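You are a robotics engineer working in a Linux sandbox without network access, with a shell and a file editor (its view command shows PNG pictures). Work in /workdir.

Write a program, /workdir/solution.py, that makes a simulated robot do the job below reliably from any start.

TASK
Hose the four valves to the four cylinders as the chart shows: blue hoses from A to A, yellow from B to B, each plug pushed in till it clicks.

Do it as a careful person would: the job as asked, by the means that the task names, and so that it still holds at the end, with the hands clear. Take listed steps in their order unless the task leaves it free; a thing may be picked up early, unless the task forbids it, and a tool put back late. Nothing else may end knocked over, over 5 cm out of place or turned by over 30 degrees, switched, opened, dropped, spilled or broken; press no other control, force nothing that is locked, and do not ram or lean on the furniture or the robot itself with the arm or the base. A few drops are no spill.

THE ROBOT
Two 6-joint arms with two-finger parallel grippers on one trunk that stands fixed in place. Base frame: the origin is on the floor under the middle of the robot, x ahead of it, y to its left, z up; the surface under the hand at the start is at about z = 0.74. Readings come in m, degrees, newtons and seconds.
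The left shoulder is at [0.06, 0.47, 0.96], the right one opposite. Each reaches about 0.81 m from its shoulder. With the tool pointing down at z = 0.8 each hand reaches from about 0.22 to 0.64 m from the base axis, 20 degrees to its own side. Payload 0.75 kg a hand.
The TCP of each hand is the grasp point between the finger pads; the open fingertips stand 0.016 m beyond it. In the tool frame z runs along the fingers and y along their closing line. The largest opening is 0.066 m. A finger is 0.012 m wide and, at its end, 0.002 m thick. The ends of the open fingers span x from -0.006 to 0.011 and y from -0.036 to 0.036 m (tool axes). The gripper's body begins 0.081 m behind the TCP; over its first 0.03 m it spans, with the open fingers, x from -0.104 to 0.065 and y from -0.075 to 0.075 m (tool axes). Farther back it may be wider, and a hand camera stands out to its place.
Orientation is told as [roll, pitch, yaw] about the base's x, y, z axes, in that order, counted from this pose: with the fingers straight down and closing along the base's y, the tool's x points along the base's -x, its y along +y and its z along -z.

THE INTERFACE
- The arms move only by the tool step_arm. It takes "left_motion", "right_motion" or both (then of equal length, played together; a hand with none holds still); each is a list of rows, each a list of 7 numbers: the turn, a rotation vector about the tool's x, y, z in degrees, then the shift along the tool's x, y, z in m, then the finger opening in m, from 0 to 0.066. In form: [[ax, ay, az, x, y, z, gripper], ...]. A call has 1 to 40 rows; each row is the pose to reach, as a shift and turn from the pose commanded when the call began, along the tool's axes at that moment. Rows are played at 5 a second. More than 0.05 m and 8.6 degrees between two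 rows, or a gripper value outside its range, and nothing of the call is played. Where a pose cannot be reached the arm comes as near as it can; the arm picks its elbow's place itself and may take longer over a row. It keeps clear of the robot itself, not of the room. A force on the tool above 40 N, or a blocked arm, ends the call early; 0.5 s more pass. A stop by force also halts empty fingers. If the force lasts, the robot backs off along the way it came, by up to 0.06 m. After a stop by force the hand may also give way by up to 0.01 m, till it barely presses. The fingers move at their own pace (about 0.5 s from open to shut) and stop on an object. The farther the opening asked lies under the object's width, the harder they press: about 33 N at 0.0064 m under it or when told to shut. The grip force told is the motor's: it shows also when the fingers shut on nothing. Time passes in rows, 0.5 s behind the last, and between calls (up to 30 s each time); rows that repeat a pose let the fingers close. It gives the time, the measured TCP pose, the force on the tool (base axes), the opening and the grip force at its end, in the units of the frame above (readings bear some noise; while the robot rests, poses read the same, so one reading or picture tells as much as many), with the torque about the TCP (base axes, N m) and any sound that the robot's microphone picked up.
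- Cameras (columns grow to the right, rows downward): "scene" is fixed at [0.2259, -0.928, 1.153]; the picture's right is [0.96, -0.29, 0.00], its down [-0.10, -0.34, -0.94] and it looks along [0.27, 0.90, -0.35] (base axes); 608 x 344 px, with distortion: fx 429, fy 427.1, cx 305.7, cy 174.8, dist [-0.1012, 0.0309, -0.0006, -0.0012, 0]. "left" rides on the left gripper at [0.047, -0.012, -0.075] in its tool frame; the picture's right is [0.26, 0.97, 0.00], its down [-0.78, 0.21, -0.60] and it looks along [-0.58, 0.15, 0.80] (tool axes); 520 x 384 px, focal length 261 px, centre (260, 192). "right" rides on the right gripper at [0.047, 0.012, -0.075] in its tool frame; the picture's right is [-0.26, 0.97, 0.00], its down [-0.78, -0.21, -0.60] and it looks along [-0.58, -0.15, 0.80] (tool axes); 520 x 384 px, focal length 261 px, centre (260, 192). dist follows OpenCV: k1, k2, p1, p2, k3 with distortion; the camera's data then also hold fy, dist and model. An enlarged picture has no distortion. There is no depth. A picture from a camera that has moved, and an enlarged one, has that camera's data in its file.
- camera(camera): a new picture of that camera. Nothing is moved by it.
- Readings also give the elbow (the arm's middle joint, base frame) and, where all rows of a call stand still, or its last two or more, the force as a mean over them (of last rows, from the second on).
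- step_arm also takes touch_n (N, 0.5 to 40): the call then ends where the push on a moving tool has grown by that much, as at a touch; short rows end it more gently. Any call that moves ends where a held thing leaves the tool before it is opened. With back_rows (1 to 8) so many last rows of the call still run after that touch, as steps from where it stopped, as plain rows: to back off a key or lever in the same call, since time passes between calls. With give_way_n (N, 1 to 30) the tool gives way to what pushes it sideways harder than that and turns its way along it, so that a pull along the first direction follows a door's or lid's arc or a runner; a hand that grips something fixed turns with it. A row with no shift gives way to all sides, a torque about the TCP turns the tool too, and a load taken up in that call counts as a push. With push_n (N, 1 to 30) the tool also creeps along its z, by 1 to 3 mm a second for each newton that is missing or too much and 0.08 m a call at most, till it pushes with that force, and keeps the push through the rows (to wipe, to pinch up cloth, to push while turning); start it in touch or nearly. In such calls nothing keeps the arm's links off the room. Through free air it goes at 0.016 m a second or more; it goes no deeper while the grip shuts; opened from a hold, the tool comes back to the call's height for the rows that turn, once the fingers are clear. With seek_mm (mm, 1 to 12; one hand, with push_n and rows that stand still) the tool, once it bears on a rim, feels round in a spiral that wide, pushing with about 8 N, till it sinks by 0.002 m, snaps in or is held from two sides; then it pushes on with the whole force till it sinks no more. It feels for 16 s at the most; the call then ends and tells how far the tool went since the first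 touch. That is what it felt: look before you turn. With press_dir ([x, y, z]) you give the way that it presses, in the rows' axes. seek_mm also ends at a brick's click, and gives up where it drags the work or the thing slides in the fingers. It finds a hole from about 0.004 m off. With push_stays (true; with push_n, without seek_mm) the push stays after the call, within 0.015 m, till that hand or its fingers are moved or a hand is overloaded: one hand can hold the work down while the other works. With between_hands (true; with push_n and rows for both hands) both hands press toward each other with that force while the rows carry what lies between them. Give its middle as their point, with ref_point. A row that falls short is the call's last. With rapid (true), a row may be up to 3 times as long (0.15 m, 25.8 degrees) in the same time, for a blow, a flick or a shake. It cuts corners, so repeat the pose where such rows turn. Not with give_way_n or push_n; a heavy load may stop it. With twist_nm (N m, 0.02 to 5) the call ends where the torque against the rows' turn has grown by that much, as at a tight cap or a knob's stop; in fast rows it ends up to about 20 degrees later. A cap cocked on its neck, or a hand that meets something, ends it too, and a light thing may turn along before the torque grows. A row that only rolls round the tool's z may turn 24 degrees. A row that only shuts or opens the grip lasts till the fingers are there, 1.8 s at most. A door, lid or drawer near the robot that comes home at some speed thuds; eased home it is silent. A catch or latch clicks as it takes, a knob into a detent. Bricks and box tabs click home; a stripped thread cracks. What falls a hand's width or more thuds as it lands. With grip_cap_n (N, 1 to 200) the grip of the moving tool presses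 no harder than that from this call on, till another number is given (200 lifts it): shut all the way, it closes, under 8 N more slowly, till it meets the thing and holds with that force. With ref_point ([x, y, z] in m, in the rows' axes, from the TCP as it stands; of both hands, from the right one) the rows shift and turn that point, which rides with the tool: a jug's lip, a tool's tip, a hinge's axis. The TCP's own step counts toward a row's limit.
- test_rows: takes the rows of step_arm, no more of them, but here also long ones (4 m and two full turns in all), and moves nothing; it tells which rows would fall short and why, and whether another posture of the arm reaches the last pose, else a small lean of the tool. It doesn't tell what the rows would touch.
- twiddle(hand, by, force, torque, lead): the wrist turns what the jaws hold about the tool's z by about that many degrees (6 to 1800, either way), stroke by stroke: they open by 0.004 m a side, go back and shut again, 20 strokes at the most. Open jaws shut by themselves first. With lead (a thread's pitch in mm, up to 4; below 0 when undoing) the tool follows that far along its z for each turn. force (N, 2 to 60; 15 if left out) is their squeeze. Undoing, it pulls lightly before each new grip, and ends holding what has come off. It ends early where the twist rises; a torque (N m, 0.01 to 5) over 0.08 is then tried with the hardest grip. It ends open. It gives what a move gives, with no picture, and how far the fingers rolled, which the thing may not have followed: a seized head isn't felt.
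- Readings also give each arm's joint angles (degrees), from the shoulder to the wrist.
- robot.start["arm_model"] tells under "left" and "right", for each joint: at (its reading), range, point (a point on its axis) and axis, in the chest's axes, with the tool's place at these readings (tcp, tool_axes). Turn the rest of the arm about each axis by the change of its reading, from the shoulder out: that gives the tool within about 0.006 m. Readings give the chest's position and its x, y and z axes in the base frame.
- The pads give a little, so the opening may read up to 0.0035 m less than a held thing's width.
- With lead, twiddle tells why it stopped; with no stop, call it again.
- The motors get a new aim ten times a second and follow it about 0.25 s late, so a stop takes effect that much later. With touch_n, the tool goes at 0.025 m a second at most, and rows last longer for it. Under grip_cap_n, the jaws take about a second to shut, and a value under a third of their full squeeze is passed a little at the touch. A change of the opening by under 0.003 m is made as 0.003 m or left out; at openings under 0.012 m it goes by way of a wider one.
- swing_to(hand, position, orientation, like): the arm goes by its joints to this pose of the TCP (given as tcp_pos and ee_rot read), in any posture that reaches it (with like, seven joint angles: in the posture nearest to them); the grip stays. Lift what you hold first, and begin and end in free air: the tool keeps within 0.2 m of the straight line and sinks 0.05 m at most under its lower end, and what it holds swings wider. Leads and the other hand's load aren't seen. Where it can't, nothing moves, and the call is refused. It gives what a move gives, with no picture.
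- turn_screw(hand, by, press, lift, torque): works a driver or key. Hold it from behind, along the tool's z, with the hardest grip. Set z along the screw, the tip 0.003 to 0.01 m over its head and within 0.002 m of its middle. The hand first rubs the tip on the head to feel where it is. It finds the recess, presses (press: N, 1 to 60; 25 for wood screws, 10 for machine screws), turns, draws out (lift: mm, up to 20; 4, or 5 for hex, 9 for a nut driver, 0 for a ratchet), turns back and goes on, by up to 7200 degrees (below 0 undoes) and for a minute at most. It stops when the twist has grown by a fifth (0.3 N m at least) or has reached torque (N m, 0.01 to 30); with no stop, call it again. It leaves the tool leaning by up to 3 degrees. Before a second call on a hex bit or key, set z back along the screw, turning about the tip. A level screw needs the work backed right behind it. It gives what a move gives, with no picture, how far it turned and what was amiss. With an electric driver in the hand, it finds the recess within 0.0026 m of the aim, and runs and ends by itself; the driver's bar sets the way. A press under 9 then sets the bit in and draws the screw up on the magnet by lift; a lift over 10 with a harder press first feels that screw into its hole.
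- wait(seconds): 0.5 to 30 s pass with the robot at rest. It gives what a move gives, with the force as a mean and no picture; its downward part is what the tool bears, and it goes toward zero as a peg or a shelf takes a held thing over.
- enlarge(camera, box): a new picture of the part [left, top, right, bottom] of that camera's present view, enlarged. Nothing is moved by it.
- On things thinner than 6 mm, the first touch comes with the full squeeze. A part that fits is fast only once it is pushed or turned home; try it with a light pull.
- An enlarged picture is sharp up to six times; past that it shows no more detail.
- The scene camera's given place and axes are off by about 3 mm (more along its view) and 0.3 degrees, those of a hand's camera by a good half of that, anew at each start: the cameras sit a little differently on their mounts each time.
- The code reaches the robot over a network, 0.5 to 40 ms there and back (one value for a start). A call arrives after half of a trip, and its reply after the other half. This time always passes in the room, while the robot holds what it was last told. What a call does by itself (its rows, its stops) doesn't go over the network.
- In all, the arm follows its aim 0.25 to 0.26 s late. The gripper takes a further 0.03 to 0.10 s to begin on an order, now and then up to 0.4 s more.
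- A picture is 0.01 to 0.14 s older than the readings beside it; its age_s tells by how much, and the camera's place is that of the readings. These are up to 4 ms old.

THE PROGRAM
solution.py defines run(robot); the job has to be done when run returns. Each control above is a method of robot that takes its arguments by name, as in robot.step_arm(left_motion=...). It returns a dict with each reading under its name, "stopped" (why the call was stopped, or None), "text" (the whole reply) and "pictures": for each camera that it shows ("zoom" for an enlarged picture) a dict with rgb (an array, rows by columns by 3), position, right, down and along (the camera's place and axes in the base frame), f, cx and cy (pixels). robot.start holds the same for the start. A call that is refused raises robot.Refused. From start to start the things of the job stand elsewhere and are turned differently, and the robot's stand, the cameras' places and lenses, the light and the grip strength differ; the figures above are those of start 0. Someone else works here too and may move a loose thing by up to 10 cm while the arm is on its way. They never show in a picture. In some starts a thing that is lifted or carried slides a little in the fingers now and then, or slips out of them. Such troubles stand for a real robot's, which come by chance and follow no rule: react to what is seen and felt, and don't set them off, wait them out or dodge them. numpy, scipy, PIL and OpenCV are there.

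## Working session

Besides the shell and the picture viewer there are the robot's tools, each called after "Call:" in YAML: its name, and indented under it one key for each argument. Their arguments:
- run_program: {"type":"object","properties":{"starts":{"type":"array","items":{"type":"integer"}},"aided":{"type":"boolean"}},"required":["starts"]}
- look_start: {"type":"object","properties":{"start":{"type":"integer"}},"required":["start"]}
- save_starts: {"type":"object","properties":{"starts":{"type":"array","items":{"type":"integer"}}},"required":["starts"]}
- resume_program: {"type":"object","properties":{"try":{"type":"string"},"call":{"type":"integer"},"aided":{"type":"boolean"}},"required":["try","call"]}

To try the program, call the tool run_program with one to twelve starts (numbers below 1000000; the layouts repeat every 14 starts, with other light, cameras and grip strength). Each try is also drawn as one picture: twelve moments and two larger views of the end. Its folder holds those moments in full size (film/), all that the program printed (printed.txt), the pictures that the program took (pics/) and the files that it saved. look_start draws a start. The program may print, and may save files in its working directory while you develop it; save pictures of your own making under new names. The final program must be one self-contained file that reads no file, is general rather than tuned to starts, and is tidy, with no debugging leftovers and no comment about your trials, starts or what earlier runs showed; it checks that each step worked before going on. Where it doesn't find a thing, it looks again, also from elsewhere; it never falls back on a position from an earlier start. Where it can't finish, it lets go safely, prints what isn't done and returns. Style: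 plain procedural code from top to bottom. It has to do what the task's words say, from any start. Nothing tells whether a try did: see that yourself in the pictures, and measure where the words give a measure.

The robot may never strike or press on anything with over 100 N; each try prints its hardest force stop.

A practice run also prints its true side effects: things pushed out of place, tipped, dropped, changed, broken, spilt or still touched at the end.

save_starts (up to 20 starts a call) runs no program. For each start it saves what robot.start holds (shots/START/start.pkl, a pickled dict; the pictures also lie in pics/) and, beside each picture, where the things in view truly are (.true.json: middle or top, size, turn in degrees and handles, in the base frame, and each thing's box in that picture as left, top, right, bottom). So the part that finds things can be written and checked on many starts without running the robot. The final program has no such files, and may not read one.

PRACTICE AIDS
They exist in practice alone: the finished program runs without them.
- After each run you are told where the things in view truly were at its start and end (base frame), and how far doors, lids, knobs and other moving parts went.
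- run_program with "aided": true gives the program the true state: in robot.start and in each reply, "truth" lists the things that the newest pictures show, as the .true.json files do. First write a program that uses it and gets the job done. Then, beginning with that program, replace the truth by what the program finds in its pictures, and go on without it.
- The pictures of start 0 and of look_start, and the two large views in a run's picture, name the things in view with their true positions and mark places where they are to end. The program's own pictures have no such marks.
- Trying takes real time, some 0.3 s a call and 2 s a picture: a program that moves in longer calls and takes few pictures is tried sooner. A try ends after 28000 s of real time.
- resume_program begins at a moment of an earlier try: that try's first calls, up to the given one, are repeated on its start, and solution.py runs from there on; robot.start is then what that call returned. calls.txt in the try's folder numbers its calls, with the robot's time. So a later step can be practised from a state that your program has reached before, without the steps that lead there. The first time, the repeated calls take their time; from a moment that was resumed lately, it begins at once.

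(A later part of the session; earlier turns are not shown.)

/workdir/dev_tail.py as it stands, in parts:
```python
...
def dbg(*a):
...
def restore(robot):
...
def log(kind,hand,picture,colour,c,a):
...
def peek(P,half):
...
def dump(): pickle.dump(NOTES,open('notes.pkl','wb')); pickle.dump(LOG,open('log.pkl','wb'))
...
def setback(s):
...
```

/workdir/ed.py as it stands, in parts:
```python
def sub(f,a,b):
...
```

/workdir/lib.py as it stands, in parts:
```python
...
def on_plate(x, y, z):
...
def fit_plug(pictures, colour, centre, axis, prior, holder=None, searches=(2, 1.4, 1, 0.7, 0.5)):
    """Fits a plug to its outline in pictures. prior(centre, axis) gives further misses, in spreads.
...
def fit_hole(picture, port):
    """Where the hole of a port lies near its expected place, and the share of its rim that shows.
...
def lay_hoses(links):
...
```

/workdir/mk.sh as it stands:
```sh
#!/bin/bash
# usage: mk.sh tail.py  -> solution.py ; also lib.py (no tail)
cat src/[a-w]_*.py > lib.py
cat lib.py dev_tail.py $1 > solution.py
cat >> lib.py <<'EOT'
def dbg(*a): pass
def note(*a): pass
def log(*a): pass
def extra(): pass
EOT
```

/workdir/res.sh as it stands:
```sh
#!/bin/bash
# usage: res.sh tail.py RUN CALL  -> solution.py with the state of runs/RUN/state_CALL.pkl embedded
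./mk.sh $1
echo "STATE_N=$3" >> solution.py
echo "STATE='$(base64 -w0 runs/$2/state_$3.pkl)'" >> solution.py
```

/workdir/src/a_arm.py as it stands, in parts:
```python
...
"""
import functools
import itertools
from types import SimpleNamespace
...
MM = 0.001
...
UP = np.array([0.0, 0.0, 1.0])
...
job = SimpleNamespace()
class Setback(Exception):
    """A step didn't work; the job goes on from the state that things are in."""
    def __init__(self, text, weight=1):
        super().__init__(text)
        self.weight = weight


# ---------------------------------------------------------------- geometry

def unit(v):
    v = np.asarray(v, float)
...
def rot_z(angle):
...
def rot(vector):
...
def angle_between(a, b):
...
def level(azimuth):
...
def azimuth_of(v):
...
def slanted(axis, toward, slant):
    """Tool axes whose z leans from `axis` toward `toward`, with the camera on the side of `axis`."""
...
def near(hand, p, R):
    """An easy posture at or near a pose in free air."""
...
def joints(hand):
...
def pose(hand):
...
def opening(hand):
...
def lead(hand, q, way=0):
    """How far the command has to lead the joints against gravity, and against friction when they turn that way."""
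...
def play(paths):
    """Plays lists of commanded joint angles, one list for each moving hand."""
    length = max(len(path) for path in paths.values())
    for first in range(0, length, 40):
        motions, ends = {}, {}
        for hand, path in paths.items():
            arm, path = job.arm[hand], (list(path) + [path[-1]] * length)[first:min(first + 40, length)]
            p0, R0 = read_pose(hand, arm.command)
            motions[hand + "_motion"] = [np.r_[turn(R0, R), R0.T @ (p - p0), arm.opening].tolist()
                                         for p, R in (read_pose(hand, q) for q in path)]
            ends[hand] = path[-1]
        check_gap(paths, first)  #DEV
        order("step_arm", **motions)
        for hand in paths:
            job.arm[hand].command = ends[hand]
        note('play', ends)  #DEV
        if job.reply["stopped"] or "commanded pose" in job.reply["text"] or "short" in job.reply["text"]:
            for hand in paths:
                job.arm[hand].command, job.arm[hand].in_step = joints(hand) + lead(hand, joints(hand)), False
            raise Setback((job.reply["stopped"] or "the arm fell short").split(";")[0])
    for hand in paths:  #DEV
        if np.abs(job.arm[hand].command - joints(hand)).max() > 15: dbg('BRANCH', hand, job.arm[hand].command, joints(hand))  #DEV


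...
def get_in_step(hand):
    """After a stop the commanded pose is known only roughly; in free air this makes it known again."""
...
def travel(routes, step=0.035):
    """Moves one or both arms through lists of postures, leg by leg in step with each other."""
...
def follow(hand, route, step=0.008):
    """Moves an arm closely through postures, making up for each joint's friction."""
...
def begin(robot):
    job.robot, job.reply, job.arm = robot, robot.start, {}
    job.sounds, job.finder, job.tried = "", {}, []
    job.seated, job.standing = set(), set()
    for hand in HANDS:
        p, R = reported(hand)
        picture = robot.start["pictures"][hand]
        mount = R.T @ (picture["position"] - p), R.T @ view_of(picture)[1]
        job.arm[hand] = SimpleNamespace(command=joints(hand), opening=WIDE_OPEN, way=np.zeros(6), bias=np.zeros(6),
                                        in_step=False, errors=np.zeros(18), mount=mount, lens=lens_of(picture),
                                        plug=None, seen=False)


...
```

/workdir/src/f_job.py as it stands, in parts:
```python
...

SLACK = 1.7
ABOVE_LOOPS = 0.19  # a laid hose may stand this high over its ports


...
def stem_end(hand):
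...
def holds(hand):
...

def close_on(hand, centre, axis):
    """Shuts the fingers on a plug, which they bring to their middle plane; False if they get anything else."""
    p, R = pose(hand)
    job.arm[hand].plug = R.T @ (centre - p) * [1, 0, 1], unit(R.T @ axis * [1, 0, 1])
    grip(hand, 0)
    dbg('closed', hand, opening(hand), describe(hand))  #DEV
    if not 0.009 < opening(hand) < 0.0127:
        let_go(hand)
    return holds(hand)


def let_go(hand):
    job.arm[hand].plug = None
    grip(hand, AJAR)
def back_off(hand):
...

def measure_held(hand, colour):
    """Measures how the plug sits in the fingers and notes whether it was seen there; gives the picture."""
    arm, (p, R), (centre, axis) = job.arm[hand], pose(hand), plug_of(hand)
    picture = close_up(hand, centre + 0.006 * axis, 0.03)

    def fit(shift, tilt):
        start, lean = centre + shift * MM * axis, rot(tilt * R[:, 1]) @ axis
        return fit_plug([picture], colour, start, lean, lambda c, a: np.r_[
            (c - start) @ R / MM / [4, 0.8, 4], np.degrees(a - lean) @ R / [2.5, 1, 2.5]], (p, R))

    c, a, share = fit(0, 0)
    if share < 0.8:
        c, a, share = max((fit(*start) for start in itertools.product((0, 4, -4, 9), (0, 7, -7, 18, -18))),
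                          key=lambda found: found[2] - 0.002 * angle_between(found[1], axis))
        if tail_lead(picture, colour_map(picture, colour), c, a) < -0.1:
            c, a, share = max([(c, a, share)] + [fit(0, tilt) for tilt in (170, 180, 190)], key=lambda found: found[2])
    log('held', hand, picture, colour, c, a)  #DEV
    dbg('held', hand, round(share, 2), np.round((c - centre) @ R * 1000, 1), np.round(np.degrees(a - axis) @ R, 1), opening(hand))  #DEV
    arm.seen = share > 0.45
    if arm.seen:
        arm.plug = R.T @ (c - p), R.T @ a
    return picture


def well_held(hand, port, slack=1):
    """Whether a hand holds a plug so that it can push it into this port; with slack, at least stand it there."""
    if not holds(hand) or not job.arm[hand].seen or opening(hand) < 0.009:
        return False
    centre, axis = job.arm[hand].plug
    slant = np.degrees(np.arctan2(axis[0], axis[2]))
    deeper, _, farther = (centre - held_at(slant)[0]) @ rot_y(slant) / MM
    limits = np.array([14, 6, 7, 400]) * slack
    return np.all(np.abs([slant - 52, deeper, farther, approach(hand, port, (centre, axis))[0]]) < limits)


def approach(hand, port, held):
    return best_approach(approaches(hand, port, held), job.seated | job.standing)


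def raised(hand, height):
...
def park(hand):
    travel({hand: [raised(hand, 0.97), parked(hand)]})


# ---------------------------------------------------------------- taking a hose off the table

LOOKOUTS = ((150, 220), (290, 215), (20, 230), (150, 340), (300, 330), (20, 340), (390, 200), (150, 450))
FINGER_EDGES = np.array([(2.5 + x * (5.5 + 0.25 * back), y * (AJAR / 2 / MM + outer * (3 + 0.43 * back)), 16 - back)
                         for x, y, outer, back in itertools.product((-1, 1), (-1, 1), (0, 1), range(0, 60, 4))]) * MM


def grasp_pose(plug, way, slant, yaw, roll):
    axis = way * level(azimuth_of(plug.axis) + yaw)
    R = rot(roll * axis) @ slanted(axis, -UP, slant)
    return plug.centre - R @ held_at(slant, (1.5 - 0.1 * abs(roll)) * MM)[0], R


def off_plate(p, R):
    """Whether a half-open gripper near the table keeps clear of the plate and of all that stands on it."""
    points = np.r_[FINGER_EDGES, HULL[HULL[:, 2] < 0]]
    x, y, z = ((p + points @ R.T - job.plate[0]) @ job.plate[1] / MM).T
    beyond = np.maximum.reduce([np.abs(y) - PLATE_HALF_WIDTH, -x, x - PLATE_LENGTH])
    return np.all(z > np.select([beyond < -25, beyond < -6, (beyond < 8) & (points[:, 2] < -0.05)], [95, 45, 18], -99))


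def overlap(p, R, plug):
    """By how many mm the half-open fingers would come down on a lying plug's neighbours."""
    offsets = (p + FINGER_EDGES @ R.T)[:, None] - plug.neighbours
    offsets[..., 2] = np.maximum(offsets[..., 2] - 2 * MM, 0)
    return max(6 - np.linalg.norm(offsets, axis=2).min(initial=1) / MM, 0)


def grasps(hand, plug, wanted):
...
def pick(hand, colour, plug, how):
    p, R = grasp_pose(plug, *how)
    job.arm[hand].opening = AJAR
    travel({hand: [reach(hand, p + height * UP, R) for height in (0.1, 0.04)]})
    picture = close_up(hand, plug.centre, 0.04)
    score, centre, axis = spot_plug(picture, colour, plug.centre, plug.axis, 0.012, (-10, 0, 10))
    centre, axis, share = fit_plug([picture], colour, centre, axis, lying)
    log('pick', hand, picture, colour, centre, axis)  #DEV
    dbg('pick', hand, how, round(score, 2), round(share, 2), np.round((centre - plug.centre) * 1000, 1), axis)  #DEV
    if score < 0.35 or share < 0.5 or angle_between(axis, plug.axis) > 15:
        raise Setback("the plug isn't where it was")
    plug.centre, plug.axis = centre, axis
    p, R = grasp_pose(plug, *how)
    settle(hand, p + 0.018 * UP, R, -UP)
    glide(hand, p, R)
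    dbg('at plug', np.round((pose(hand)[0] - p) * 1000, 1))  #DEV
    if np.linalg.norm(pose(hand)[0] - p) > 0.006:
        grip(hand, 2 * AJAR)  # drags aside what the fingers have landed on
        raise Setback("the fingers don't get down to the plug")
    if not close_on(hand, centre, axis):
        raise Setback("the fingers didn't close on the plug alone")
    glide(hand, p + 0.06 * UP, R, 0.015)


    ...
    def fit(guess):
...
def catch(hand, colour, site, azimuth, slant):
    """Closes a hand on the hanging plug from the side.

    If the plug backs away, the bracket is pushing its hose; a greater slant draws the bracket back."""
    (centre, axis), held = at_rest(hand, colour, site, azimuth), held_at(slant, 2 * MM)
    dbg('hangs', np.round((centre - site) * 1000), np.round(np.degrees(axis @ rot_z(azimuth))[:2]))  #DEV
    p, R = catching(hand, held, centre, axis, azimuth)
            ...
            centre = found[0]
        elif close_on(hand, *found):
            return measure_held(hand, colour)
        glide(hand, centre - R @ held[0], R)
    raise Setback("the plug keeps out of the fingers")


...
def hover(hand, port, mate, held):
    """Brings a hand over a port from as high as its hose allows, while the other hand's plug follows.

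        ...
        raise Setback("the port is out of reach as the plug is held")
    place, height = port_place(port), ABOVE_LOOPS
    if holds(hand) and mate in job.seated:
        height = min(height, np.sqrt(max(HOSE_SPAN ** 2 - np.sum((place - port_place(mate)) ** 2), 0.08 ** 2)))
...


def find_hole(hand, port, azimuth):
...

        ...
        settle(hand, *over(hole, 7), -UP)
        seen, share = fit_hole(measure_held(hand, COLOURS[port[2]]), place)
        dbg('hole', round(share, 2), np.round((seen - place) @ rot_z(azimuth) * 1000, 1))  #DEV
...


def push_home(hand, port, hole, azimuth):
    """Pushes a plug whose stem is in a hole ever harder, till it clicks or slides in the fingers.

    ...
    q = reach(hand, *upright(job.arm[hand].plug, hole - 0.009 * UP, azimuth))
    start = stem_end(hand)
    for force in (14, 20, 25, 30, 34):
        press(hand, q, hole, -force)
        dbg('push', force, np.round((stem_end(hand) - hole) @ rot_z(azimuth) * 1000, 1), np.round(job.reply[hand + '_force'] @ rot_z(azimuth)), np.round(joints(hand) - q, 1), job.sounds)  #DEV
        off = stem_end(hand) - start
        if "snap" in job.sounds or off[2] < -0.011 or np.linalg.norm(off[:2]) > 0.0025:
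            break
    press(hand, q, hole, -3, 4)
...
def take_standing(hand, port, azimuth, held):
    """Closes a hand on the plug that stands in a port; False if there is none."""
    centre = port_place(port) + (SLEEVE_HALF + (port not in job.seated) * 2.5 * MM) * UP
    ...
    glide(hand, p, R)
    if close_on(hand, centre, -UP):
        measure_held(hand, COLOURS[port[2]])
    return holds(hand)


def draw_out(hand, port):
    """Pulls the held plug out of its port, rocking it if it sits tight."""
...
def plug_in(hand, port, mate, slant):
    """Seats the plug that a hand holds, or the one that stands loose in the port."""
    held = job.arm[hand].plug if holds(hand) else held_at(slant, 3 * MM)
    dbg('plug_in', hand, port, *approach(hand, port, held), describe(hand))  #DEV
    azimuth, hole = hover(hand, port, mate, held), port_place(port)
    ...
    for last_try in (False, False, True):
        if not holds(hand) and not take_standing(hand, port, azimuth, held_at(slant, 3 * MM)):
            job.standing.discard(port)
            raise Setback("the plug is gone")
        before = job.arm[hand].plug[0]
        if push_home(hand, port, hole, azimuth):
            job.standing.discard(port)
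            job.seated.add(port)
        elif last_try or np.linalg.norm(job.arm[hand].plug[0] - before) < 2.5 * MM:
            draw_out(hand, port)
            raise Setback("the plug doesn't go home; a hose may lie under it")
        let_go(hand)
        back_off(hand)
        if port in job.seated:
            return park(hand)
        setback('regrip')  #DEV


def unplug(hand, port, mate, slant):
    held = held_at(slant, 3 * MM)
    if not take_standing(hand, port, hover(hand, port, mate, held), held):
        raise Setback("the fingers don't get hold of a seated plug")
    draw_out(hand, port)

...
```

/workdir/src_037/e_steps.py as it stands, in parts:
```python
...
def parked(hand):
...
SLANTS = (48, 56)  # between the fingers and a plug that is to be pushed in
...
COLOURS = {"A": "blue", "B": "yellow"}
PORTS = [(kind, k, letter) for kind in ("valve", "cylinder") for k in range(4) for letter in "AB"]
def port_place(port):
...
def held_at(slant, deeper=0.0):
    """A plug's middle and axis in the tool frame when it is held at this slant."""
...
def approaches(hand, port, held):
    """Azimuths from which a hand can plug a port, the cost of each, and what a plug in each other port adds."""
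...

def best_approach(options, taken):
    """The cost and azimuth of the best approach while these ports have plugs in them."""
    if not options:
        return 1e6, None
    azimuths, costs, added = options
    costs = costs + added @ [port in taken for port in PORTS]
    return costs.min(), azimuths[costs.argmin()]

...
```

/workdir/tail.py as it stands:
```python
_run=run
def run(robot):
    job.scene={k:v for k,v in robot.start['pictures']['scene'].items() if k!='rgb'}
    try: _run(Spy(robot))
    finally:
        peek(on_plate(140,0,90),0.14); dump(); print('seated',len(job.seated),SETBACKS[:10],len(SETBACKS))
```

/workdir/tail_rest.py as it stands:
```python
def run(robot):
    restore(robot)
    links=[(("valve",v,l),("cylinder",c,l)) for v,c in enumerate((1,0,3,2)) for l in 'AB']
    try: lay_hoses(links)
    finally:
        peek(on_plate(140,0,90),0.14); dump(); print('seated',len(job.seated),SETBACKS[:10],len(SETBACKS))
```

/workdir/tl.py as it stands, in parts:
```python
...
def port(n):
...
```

View /workdir/m.png

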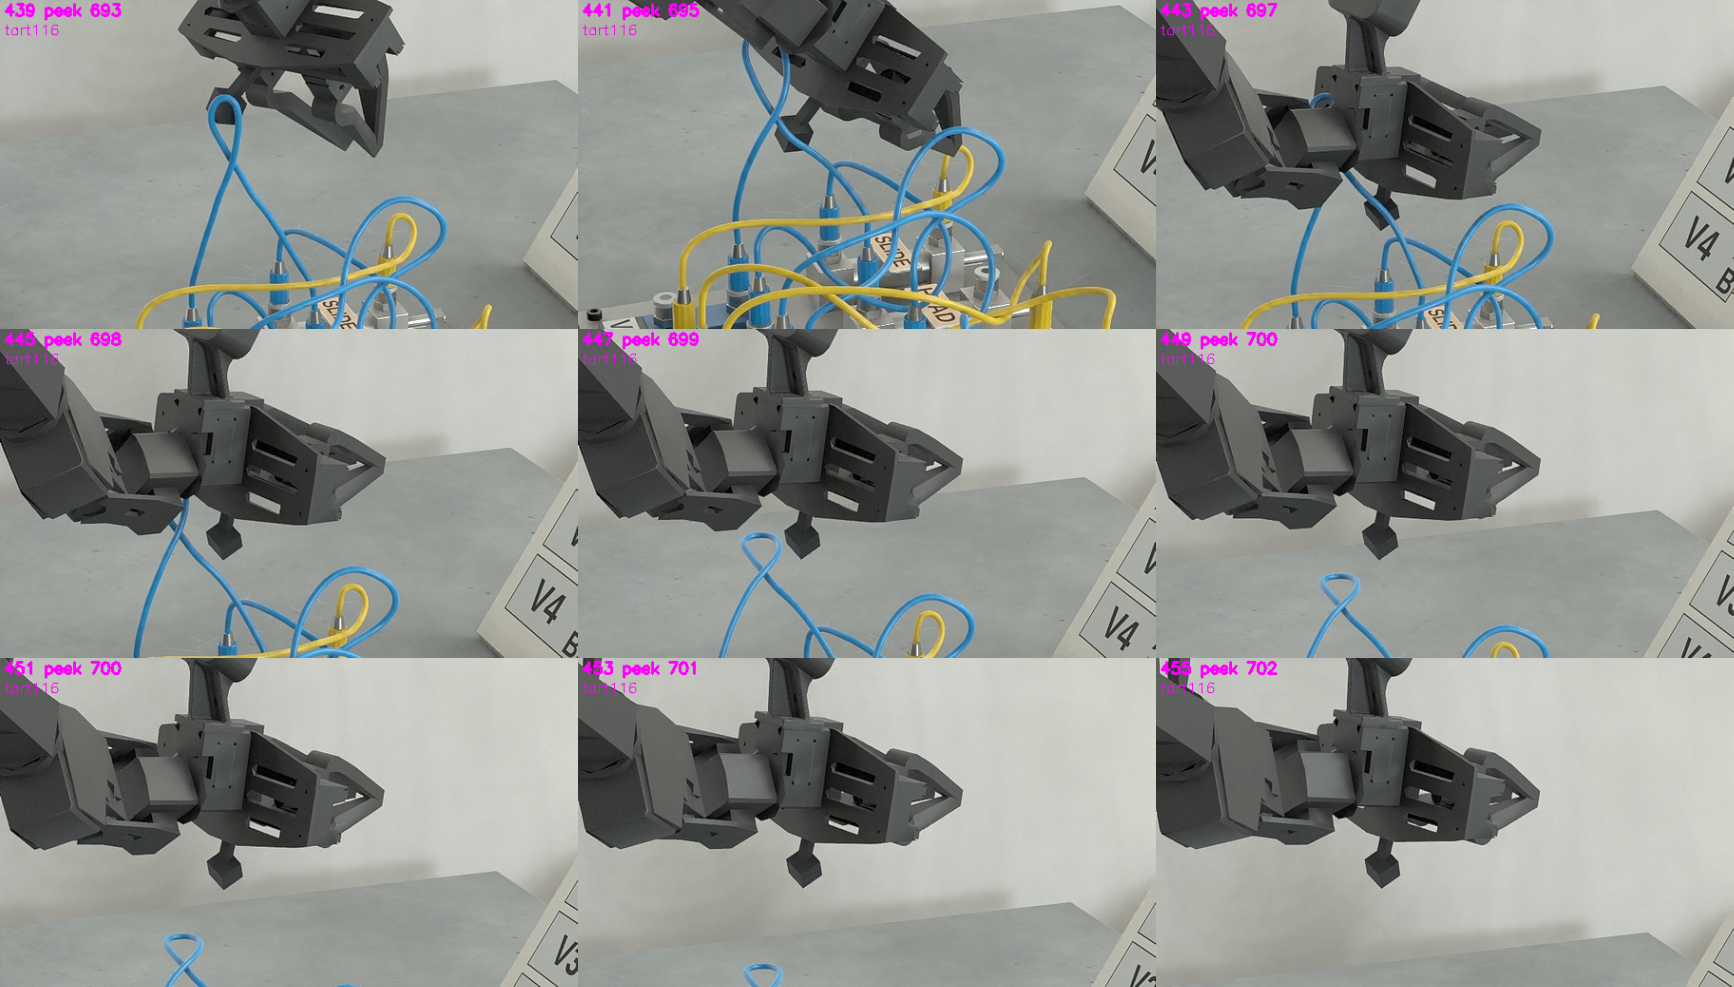

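```bash
cd /workdir && cp -r src src_038 && python3 - <<'E'
from ed import sub
f='f_job.py'
sub(f,'''    """Shuts the fingers on a plug, which they bring to their middle plane; False if they get anything else."""
''','''    """Shuts the fingers on a plug, which they bring to their middle plane, and lets go of anything else.

    Gives the width at which they stopped."""
''')
sub(f,'''    if not 0.009 < opening(hand) < 0.0127:
        let_go(hand)
    return holds(hand)
''','''    width = opening(hand)
    if not LEAST_GRIP < width < GREATEST_GRIP:
        let_go(hand)
    return width
''')
sub(f,'''SLACK = 1.7
''','''SLACK = 1.7
LEAST_GRIP, GREATEST_GRIP = 0.009, 0.0127  # the fingers' opening on a sleeve
''')
sub(f,"opening(hand) < 0.009:","opening(hand) < LEAST_GRIP:")
sub(f,'''    if not close_on(hand, centre, axis):
        raise Setback("the fingers didn't close''','''    close_on(hand, centre, axis)
    if not holds(hand):
        raise Setback("the fingers didn't close''')
sub(f,'''        elif close_on(hand, *found):
            return measure_held(hand, colour)
''','''        else:
            close_on(hand, *found)
            if holds(hand):
                return measure_held(hand, colour)
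''')
# measuring
sub(f,'''def measure_held(hand, colour):
    """Measures how the plug sits in the fingers and notes whether it was seen there; gives the picture."""
''','''def measure_held(hand, colour, undisturbed=False):
    """Measures how the plug sits in the fingers and notes whether it was seen there; gives the picture.

    A hose across the plug misleads the fit, so an undisturbed plug counts as moved only if that shows clearly."""
''')
sub(f,'''    def fit(shift, tilt):
        start, lean = centre + shift * MM * axis, rot(tilt * R[:, 1]) @ axis
        return fit_plug([picture], colour, start, lean, lambda c, a: np.r_[
            (c - start) @ R / MM / [4, 0.8, 4], np.degrees(a - lean) @ R / [2.5, 1, 2.5]], (p, R))
''','''    def fit(shift, tilt, slide=4, twist=2.5, **options):
        start, lean = centre + shift * MM * axis, rot(tilt * R[:, 1]) @ axis
        return fit_plug([picture], colour, start, lean, lambda c, a: np.r_[
            (c - start) @ R / MM / [slide, 0.8, slide], np.degrees(a - lean) @ R / [twist, 1, twist]], (p, R), **options)
''')
sub(f,'''    log('held', hand, picture, colour, c, a)  #DEV
''','''    if undisturbed and share < 0.8:
        unmoved = fit(0, 0, 0.1, 0.2, searches=(0.7, 0.5, 0.5))
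        dbg('  unmoved', round(share, 2), round(unmoved[2], 2))  #DEV
        if unmoved[2] > max(share - 0.22, 0.45):
            c, a, share = unmoved
    log('held', hand, picture, colour, c, a)  #DEV
''')
sub(f,"fit_hole(measure_held(hand, COLOURS[port[2]]), place)","fit_hole(measure_held(hand, COLOURS[port[2]], undisturbed=True), place)")
# approach variety
sub(f,'''    return best_approach(approaches(hand, port, held), job.seated | job.standing)
''','''    return best_approach(approaches(hand, port, held), job.seated | job.standing, job.approached[port])
''')
sub(f,'''    place, height = port_place(port), ABOVE_LOOPS
''','''    job.approached[port].append(azimuth)
    place, height = port_place(port), ABOVE_LOOPS
''')
sub('e_steps.py','''def best_approach(options, taken):
    """The cost and azimuth of the best approach while these ports have plugs in them."""
''','''def best_approach(options, taken, tried=()):
    """The cost and azimuth of the best approach while these ports have plugs in them; a new one is preferred."""
''')
sub('e_steps.py','''    costs = costs + added @ [port in taken for port in PORTS]
''','''    costs = costs + added @ [port in taken for port in PORTS] + sum(np.abs(azimuths - old) < 18 for old in tried)
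''')
sub('a_arm.py','''    job.sounds, job.finder, job.tried = "", {}, []
''','''    job.sounds, job.finder, job.tried, job.approached = "", {}, [], collections.defaultdict(list)
''')
sub('a_arm.py','import functools\n','import collections\nimport functools\n')
# pushing
sub(f,'''    start = stem_end(hand)
    for force in (14, 20, 25, 30, 34):''','''    ends = [stem_end(hand)]
    for force in (14, 20, 25, 30, 34):''')
sub(f,'''        off = stem_end(hand) - start
        if "snap" in job.sounds or off[2] < -0.011 or np.linalg.norm(off[:2]) > 0.0025:
''','''        ends.append(stem_end(hand))
        if "snap" in job.sounds or (ends[0] - ends[-1])[2] > 0.011 or np.linalg.norm((ends[1] - ends[-1])[:2]) > 0.0025:
''')
sub(f,'''    """Closes a hand on the plug that stands in a port; False if there is none."""''','''    """Closes a hand on the plug that stands in a port."""''')
sub(f,'''    if close_on(hand, centre, -UP):
        measure_held(hand, COLOURS[port[2]])
    return holds(hand)
''','''    if close_on(hand, centre, -UP) <= LEAST_GRIP:
        job.standing.discard(port)
        raise Setback("the fingers find no plug in the port")
    if not holds(hand):
        raise Setback("a hose lies between the fingers and the plug")
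    measure_held(hand, COLOURS[port[2]])
''')
sub(f,'''        if not holds(hand) and not take_standing(hand, port, azimuth, held_at(slant, 3 * MM)):
            job.standing.discard(port)
            raise Setback("the plug is gone")
        before = job.arm[hand].plug[0]
        if push_home(hand, port, hole, azimuth):
            job.standing.discard(port)
            job.seated.add(port)
        elif last_try or np.linalg.norm(job.arm[hand].plug[0] - before) < 2.5 * MM:
            draw_out(hand, port)
            raise Setback("the plug doesn't go home; a hose may lie under it")
        let_go(hand)
        back_off(hand)
        if port in job.seated:
            return park(hand)
        setback('regrip')  #DEV
''','''        if not holds(hand):
            take_standing(hand, port, azimuth, fresh)
        before = job.arm[hand].plug[0]
        if push_home(hand, port, hole, azimuth):
            job.standing.discard(port)
            job.seated.add(port)
            return withdraw(hand)
        centre, axis = job.arm[hand].plug
        if last_try or (np.linalg.norm(centre - before) < 2.5 * MM and angle_between(axis, fresh[1]) < 10):
            draw_out(hand, port)
            raise Setback("the plug doesn't go home; a hose may lie under it")
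        let_go(hand)
        back_off(hand)
        setback('regrip')  #DEV
''')
sub(f,'''    held = job.arm[hand].plug if holds(hand) else held_at(slant, 3 * MM)
''','''    fresh = held_at(slant, 3 * MM)
    held = job.arm[hand].plug if holds(hand) else fresh
''')
sub(f,'''    if not take_standing(hand, port, hover(hand, port, mate, held), held):
        raise Setback("the fingers don't get hold of a seated plug")
''','''    take_standing(hand, port, hover(hand, port, mate, held), held)
''')
sub(f,'''    travel({hand: [raised(hand, 0.97), parked(hand)]})
''','''    travel({hand: [raised(hand, 0.97), parked(hand)]})


# Ways out of a hose's loop: how far ahead and aside the hand rises, and at which slant.
ESCAPES = ((0.04, 0, 75), (0.02, 0.05, 48), (0.02, -0.05, 48), (0.05, 0, 30), (-0.04, 0, 75), (0.06, 0, 48))


def withdraw(hand):
    """Lets go and parks a hand. If it catches a laid hose on the way, it sinks till that is slack and rises elsewhere."""
    let_go(hand)
    try:
        back_off(hand)
        return park(hand)
    except Setback as trouble:
        setback(trouble)  #DEV
        print(f"The {hand} hand is held back: {trouble}.")
    p, R = pose(hand)
    azimuth = azimuth_of(np.cross(R[:, 1], -UP))
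    for ahead, aside, slant in ESCAPES:
        low = np.r_[p[:2], np.clip(p[2] - 0.05, 0.87, 0.92)]
        shift, tilted = rot_z(azimuth) @ [ahead, aside, 0], slanted(-UP, level(azimuth), slant)
        try:
            follow(hand, [near(hand, low + shift / 2, slanted(-UP, level(azimuth), SLANTS[0]))], 0.02)
            get_in_step(hand)
            follow(hand, [near(hand, low + shift + height * UP, tilted) for height in (0.04, 0.16)], 0.015)
            return park(hand)
        except Setback as trouble:
            setback(trouble)  #DEV
            print(f"The {hand} hand is held back: {trouble}.")
    raise Setback("a hand is caught", weight=8)
''')
sub(f,'''                let_go(hand)
                back_off(hand)
                park(hand)
                get_in_step(hand)
''','''                withdraw(hand)
                get_in_step(hand)
''')
sub(f,'''    let_go(hand)
    back_off(hand)
    park(hand)


def beside''','''    withdraw(hand)


def beside''')
E
python3 - <<'E'
import sys; sys.path.insert(0,'/workdir')
import os; os.chdir('/workdir'); os.system('./mk.sh tail.py')
from sim import *
for az in (25,-60):
    R=slanted(-UP,level(az),48); print(azimuth_of(np.cross(R[:,1],-UP)), azimuth_of(np.cross(R[:,1],UP)))
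E
grep -n "def restore" -A6 dev_tail.py
```

```text
-155.0 25.000000000000004
120.00000000000001 -59.99999999999999
22:def restore(robot):
23-    import base64
24-    vars(job).update(pickle.loads(base64.b64decode(STATE))); job.robot=Spy(robot,STATE_N); job.reply=robot.start
25-    for h in HANDS:
26-        if not hasattr(job.arm[h],'lens'): job.arm[h].lens=SimpleNamespace(f=260.9,centre=np.array([260.,192.]),size=np.array([520,384]))
27-def log(kind,hand,picture,colour,c,a):
28-    P=SimpleNamespace(**{k:v for k,v in vars(picture).items() if k!='rgb'}); P.sum=int(picture.rgb.sum())
```

```bash
cd /workdir && python3 - <<'E'
from ed import sub
f='f_job.py'
sub(f,"np.cross(R[:, 1], -UP)","np.cross(R[:, 1], UP)")
sub(f,'''        return park(hand)
    except Setback as trouble:
        setback(trouble)  #DEV
        print(f"The {hand} hand is held back: {trouble}.")
    p, R''','''        return park(hand)
    except Stop as trouble:
        setback(trouble)  #DEV
        print(f"The {hand} hand is held back: {trouble}.")
    p, R''')
sub('a_arm.py','''        self.weight = weight
''','''        self.weight = weight


class Stop(Setback):
    """The robot ended a move early."""
''')
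sub('a_arm.py','raise Setback((job.reply["stopped"] or','raise Stop((job.reply["stopped"] or')
s=open('dev_tail.py').read()
s=s.replace("job.reply=robot.start\n","job.reply=robot.start\n    if not hasattr(job,'approached'): job.approached=collections.defaultdict(list)\n",1)
open('dev_tail.py','w').write(s)
E
cat > tail_hook.py <<'E'
def run(robot):
    restore(robot); job.robot.n=434
    # state of call 440, put back to the moment after the click
    h='right'; job.arm[h].command=joints(h)+lead(h,joints(h)); job.arm[h].in_step=False; job.arm[h].opening=0
    links=[(("valve",v,l),("cylinder",c,l)) for v,c in enumerate((1,0,3,2)) for l in 'AB']
    try:
        withdraw(h); get_in_step(h)
        lay_hoses(links)
    finally:
        peek(on_plate(140,0,90),0.14); dump(); print('seated',len(job.seated),SETBACKS[:10],len(SETBACKS))
E
./res.sh tail_hook.py 038_start116 440
```

```text
(no output)
```

Call:
resume_program:
  try: "038_start116"
  call: 434

```text
start 116: the program ran to its end; ended at 789 s after 67 calls; force stops 0; side effects: none; picture: runs/040_start116/film.png
truly, at the start (base frame, m): blue air hose middle [0.256, 0.253, 0.743]; blue hose plug middle [0.265, 0.152, 0.746], turned 24.0 degrees; blue hose plug middle [0.307, 0.165, 0.746], turned 31.0 degrees; blue air hose middle [0.359, 0.231, 0.743]; blue hose plug middle [0.342, 0.13, 0.746], turned 10.0 degrees; blue hose plug middle [0.386, 0.132, 0.746], turned 18.0 degrees; blue air hose middle [0.441, 0.239, 0.743]; blue hose plug middle [0.42, 0.139, 0.746], turned 7.0 degrees; blue hose plug middle [0.464, 0.14, 0.746], turned 15.0 degrees; blue air hose middle [0.619, 0.188, 0.743]; blue hose plug middle [0.578, 0.094, 0.746], turned -5.0 degrees; blue hose plug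 middle [0.621, 0.086, 0.746], turned 3.0 degrees; yellow air hose middle [0.319, -0.477, 0.743]; yellow hose plug middle [0.319, -0.375, 0.746], turned -10.0 degrees; yellow hose plug middle [0.365, -0.384, 0.746], turned 162.0 degrees; yellow air hose middle [0.376, -0.413, 0.744]
truly, at the end (base frame, m): blue air hose middle [0.394, -0.001, 0.854]; blue hose plug middle [0.348, -0.028, 0.805], turned 52.0 degrees; blue hose plug middle [0.422, -0.06, 0.806], turned 147.0 degrees; blue air hose middle [0.424, -0.136, 0.838]; blue hose plug middle [0.348, -0.172, 0.805], turned 105.0 degrees; blue hose plug middle [0.422, -0.14, 0.806], turned 29.0 degrees; blue air hose middle [0.423, -0.151, 0.83]; blue hose plug middle [0.348, -0.124, 0.805], turned 137.0 degrees; blue hose plug middle [0.422, -0.22, 0.806], turned 30.0 degrees; blue air hose middle [0.412, -0.052, 0.823]; blue hose plug middle [0.422, 0.019, 0.806], turned 124.0 degrees; blue hose plug middle [0.348, -0.076, 0.805], turned 20.0 degrees; yellow air hose middle [0.412, -0.184, 0.839]; yellow hose plug middle [0.5, -0.141, 0.806], turned 70.0 degrees; yellow hose plug middle [0.302, -0.172, 0.805], turned 112.0 degrees; yellow air hose middle [0.405, -0.174, 0.84]
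seated 16 [] 0
```

```bash
cd /workdir && sed -i 's/job.robot.n=434/job.robot.n=437/; s/; job.arm\[h\].opening=0//' tail_hook.py && ./res.sh tail_hook.py 038_start116 440
```

```text
(no output)
```

Call:
resume_program:
  try: "038_start116"
  call: 437

```text
start 116: the program ran to its end; ended at 813 s after 82 calls; force stops 2, the hardest at 40 N; side effects: none; picture: runs/041_start116/film.png
truly, at the start (base frame, m): blue air hose middle [0.256, 0.253, 0.743]; blue hose plug middle [0.265, 0.152, 0.746], turned 24.0 degrees; blue hose plug middle [0.307, 0.165, 0.746], turned 31.0 degrees; blue air hose middle [0.359, 0.231, 0.743]; blue hose plug middle [0.342, 0.13, 0.746], turned 10.0 degrees; blue hose plug middle [0.386, 0.132, 0.746], turned 18.0 degrees; blue air hose middle [0.441, 0.239, 0.743]; blue hose plug middle [0.42, 0.139, 0.746], turned 7.0 degrees; blue hose plug middle [0.464, 0.14, 0.746], turned 15.0 degrees; blue air hose middle [0.619, 0.188, 0.743]; blue hose plug middle [0.578, 0.094, 0.746], turned -5.0 degrees; blue hose plug middle [0.621, 0.086, 0.746], turned 3.0 degrees; yellow air hose middle [0.319, -0.477, 0.743]; yellow hose plug middle [0.319, -0.375, 0.746], turned -10.0 degrees; yellow hose plug middle [0.365, -0.384, 0.746], turned 162.0 degrees; yellow air hose middle [0.376, -0.413, 0.744]
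truly, at the end (base frame, m): blue air hose middle [0.387, -0.011, 0.885]; blue hose plug middle [0.348, -0.028, 0.805], turned 52.0 degrees; blue hose plug middle [0.421, -0.06, 0.806], turned 146.0 degrees; blue air hose middle [0.424, -0.135, 0.839]; blue hose plug middle [0.348, -0.172, 0.805], turned 106.0 degrees; blue hose plug middle [0.422, -0.14, 0.806], turned 29.0 degrees; blue air hose middle [0.423, -0.151, 0.829]; blue hose plug middle [0.348, -0.124, 0.805], turned 137.0 degrees; blue hose plug middle [0.422, -0.22, 0.806], turned 30.0 degrees; blue air hose middle [0.414, -0.051, 0.817]; blue hose plug middle [0.422, 0.02, 0.806], turned 124.0 degrees; blue hose plug middle [0.348, -0.076, 0.805], turned 20.0 degrees; yellow air hose middle [0.413, -0.184, 0.839]; yellow hose plug middle [0.5, -0.141, 0.806], turned 70.0 degrees; yellow hose plug middle [0.302, -0.172, 0.805], turned 112.0 degrees; yellow air hose middle [0.405, -0.174, 0.84]
The right hand is held back: stopped in row 4 (right hand): the force on the tool passed its limit at 40 N (the readings are from after the stop).
seated 16 [(695, ' the force on the tool passe')] 1
```

```bash
cd /workdir; ./res.sh tail_rest.py 038_start120 207
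```

```text
(no output)
```

Call:
resume_program:
  try: "038_start120"
  call: 207

```text
start 120: the program ran to its end; ended at 753 s after 266 calls; force stops 0; side effects: none; picture: runs/042_start120/film.png
truly, at the start (base frame, m): blue air hose middle [0.348, 0.274, 0.743]; blue hose plug middle [0.294, 0.188, 0.746], turned -13.0 degrees; blue hose plug middle [0.336, 0.173, 0.746], turned -5.0 degrees; blue air hose middle [0.433, 0.291, 0.743]; blue hose plug middle [0.396, 0.194, 0.746], turned 0.0 degrees; blue hose plug middle [0.439, 0.192, 0.746], turned -11.0 degrees; blue air hose middle [0.496, 0.287, 0.744]; blue hose plug middle [0.476, 0.196, 0.746], turned 2.0 degrees; blue hose plug middle [0.522, 0.18, 0.746], turned 7.0 degrees; blue air hose middle [0.573, 0.263, 0.743]; blue hose plug middle [0.591, 0.163, 0.746], turned 27.0 degrees; blue hose plug middle [0.631, 0.18, 0.746], turned 36.0 degrees; yellow air hose middle [0.328, -0.411, 0.743]; yellow hose plug middle [0.297, -0.313, 0.746], turned 10.0 degrees; yellow hose plug middle [0.341, -0.309, 0.746], turned -177.0 degrees; yellow air hose middle [0.408, -0.387, 0.743]
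truly, at the end (base frame, m): blue air hose middle [0.443, -0.136, 0.813]; blue hose plug middle [0.472, -0.09, 0.806], turned 111.0 degrees; blue hose plug middle [0.398, -0.122, 0.805], turned 81.0 degrees; blue air hose middle [0.451, 0.049, 0.835]; blue hose plug middle [0.472, -0.01, 0.806], turned 152.0 degrees; blue hose plug middle [0.398, 0.022, 0.805], turned 98.0 degrees; blue air hose middle [0.47, -0.091, 0.839]; blue hose plug middle [0.398, -0.074, 0.805], turned 152.0 degrees; blue hose plug middle [0.472, -0.17, 0.806], turned 82.0 degrees; blue air hose middle [0.474, 0.015, 0.848]; blue hose plug middle [0.472, 0.07, 0.806], turned 164.0 degrees; blue hose plug middle [0.398, -0.026, 0.805], turned 28.0 degrees; yellow air hose middle [0.458, 0.046, 0.869]; yellow hose plug middle [0.55, -0.01, 0.806], turned 135.0 degrees; yellow hose plug middle [0.352, 0.022, 0.805], turned 35.0 degrees; yellow air hose middle [0.467, -0.121, 0.845]
seated 16 [] 0
```

```bash
cd /workdir && awk '$2>360 && $2<410' runs/042_start120/dev.log | cut -c1-160 | head -24; grep unmoved runs/042_start120/dev.log
```

```text
230 365.6 plug_in left ('cylinder', 0, 'A') 0.6456820635865997 -20 ('slant 47', array([0.6, 0.4, 0.6]))
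234 372.9   unmoved 0.68 0.62
234 372.9 held left 0.62 [0.3 0.1 0.2] [-0.  -0.1  0. ] 0.0114
234 372.9 hole 1.0 [ 0.  -0.1  0. ]
237 377.1 try 0 [ 0.1 -0.5  2.8] [ 0.6  0.4 -1. ] [ 0.9  0.5 -4.8] [ 5. -2.  9.]
238 378.2 push 14 [ 1.1  0.7 -7.4] [-8.  5. 20.] [-0.1 -0.1 -0.1  0.4 -0.  -0.3] 
239 379.3 push 20 [  0.8   0.8 -11.3] [-4.  2. 21.] [-0.2  0.3 -0.1 -0.6 -0.2  0.6] snap
241 380.6 held left 0.54 [ 0.3 -0.5 -0.6] [-0.4 -0.4  0.4] 0.0114
241 380.6 SEAT ('cylinder', 0, 'A') snap [-0.1 -0.  10.8] True
244 387.9 plug_in right ('valve', 1, 'A') 1.0675441122846172 20 ('slant 48', array([0.9, 0. , 1.4]))
248 395.0 held right 0.96 [ 0.6 -0.  -0.5] [-0.8 -0.8  0.9] 0.0113
248 395.0 hole 1.0 [0.1 0.1 0.1]
251 398.6 try 0 [-1.1  1.5  2.4] [-0.5  0.  -1.2] [-0.4 -0.  -5.4] [-0.  0.  9.]
252 399.8 push 14 [-0.3  0.  -9.4] [-2. -1. 18.] [-0.  -0.   0.1 -0.2 -0.2 -0.1] 
253 400.9 push 20 [ -0.3   0.1 -11.3] [-3. -2. 24.] [-0.   0.2  0.1 -0.6 -0.3  0.7] snap
255 402.2 held right 0.77 [-0.8  0.   0.5] [-1.1  0.1  1.2] 0.0113
255 402.2 SEAT ('valve', 1, 'A') snap [ 0.5  0.2 10.9] True
258 409.4 HOSE (('left', ('cylinder', 1, 'B'), 48), ('right', ('valve', 0, 'B'), 48))
234 372.9   unmoved 0.68 0.62
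```

```bash
cd /workdir; ./mk.sh tail.py; ./mkfinal.sh; cp -r src src_043
```

```text
long 1114 (c - start) @ R / MM / [slide, 0.8, slide], np.degrees(a - l
long 1161 """Lets go and parks a hand. If it catches a laid hose on th
undefined []
unused ['__init__', 'run']
1825 lines
```

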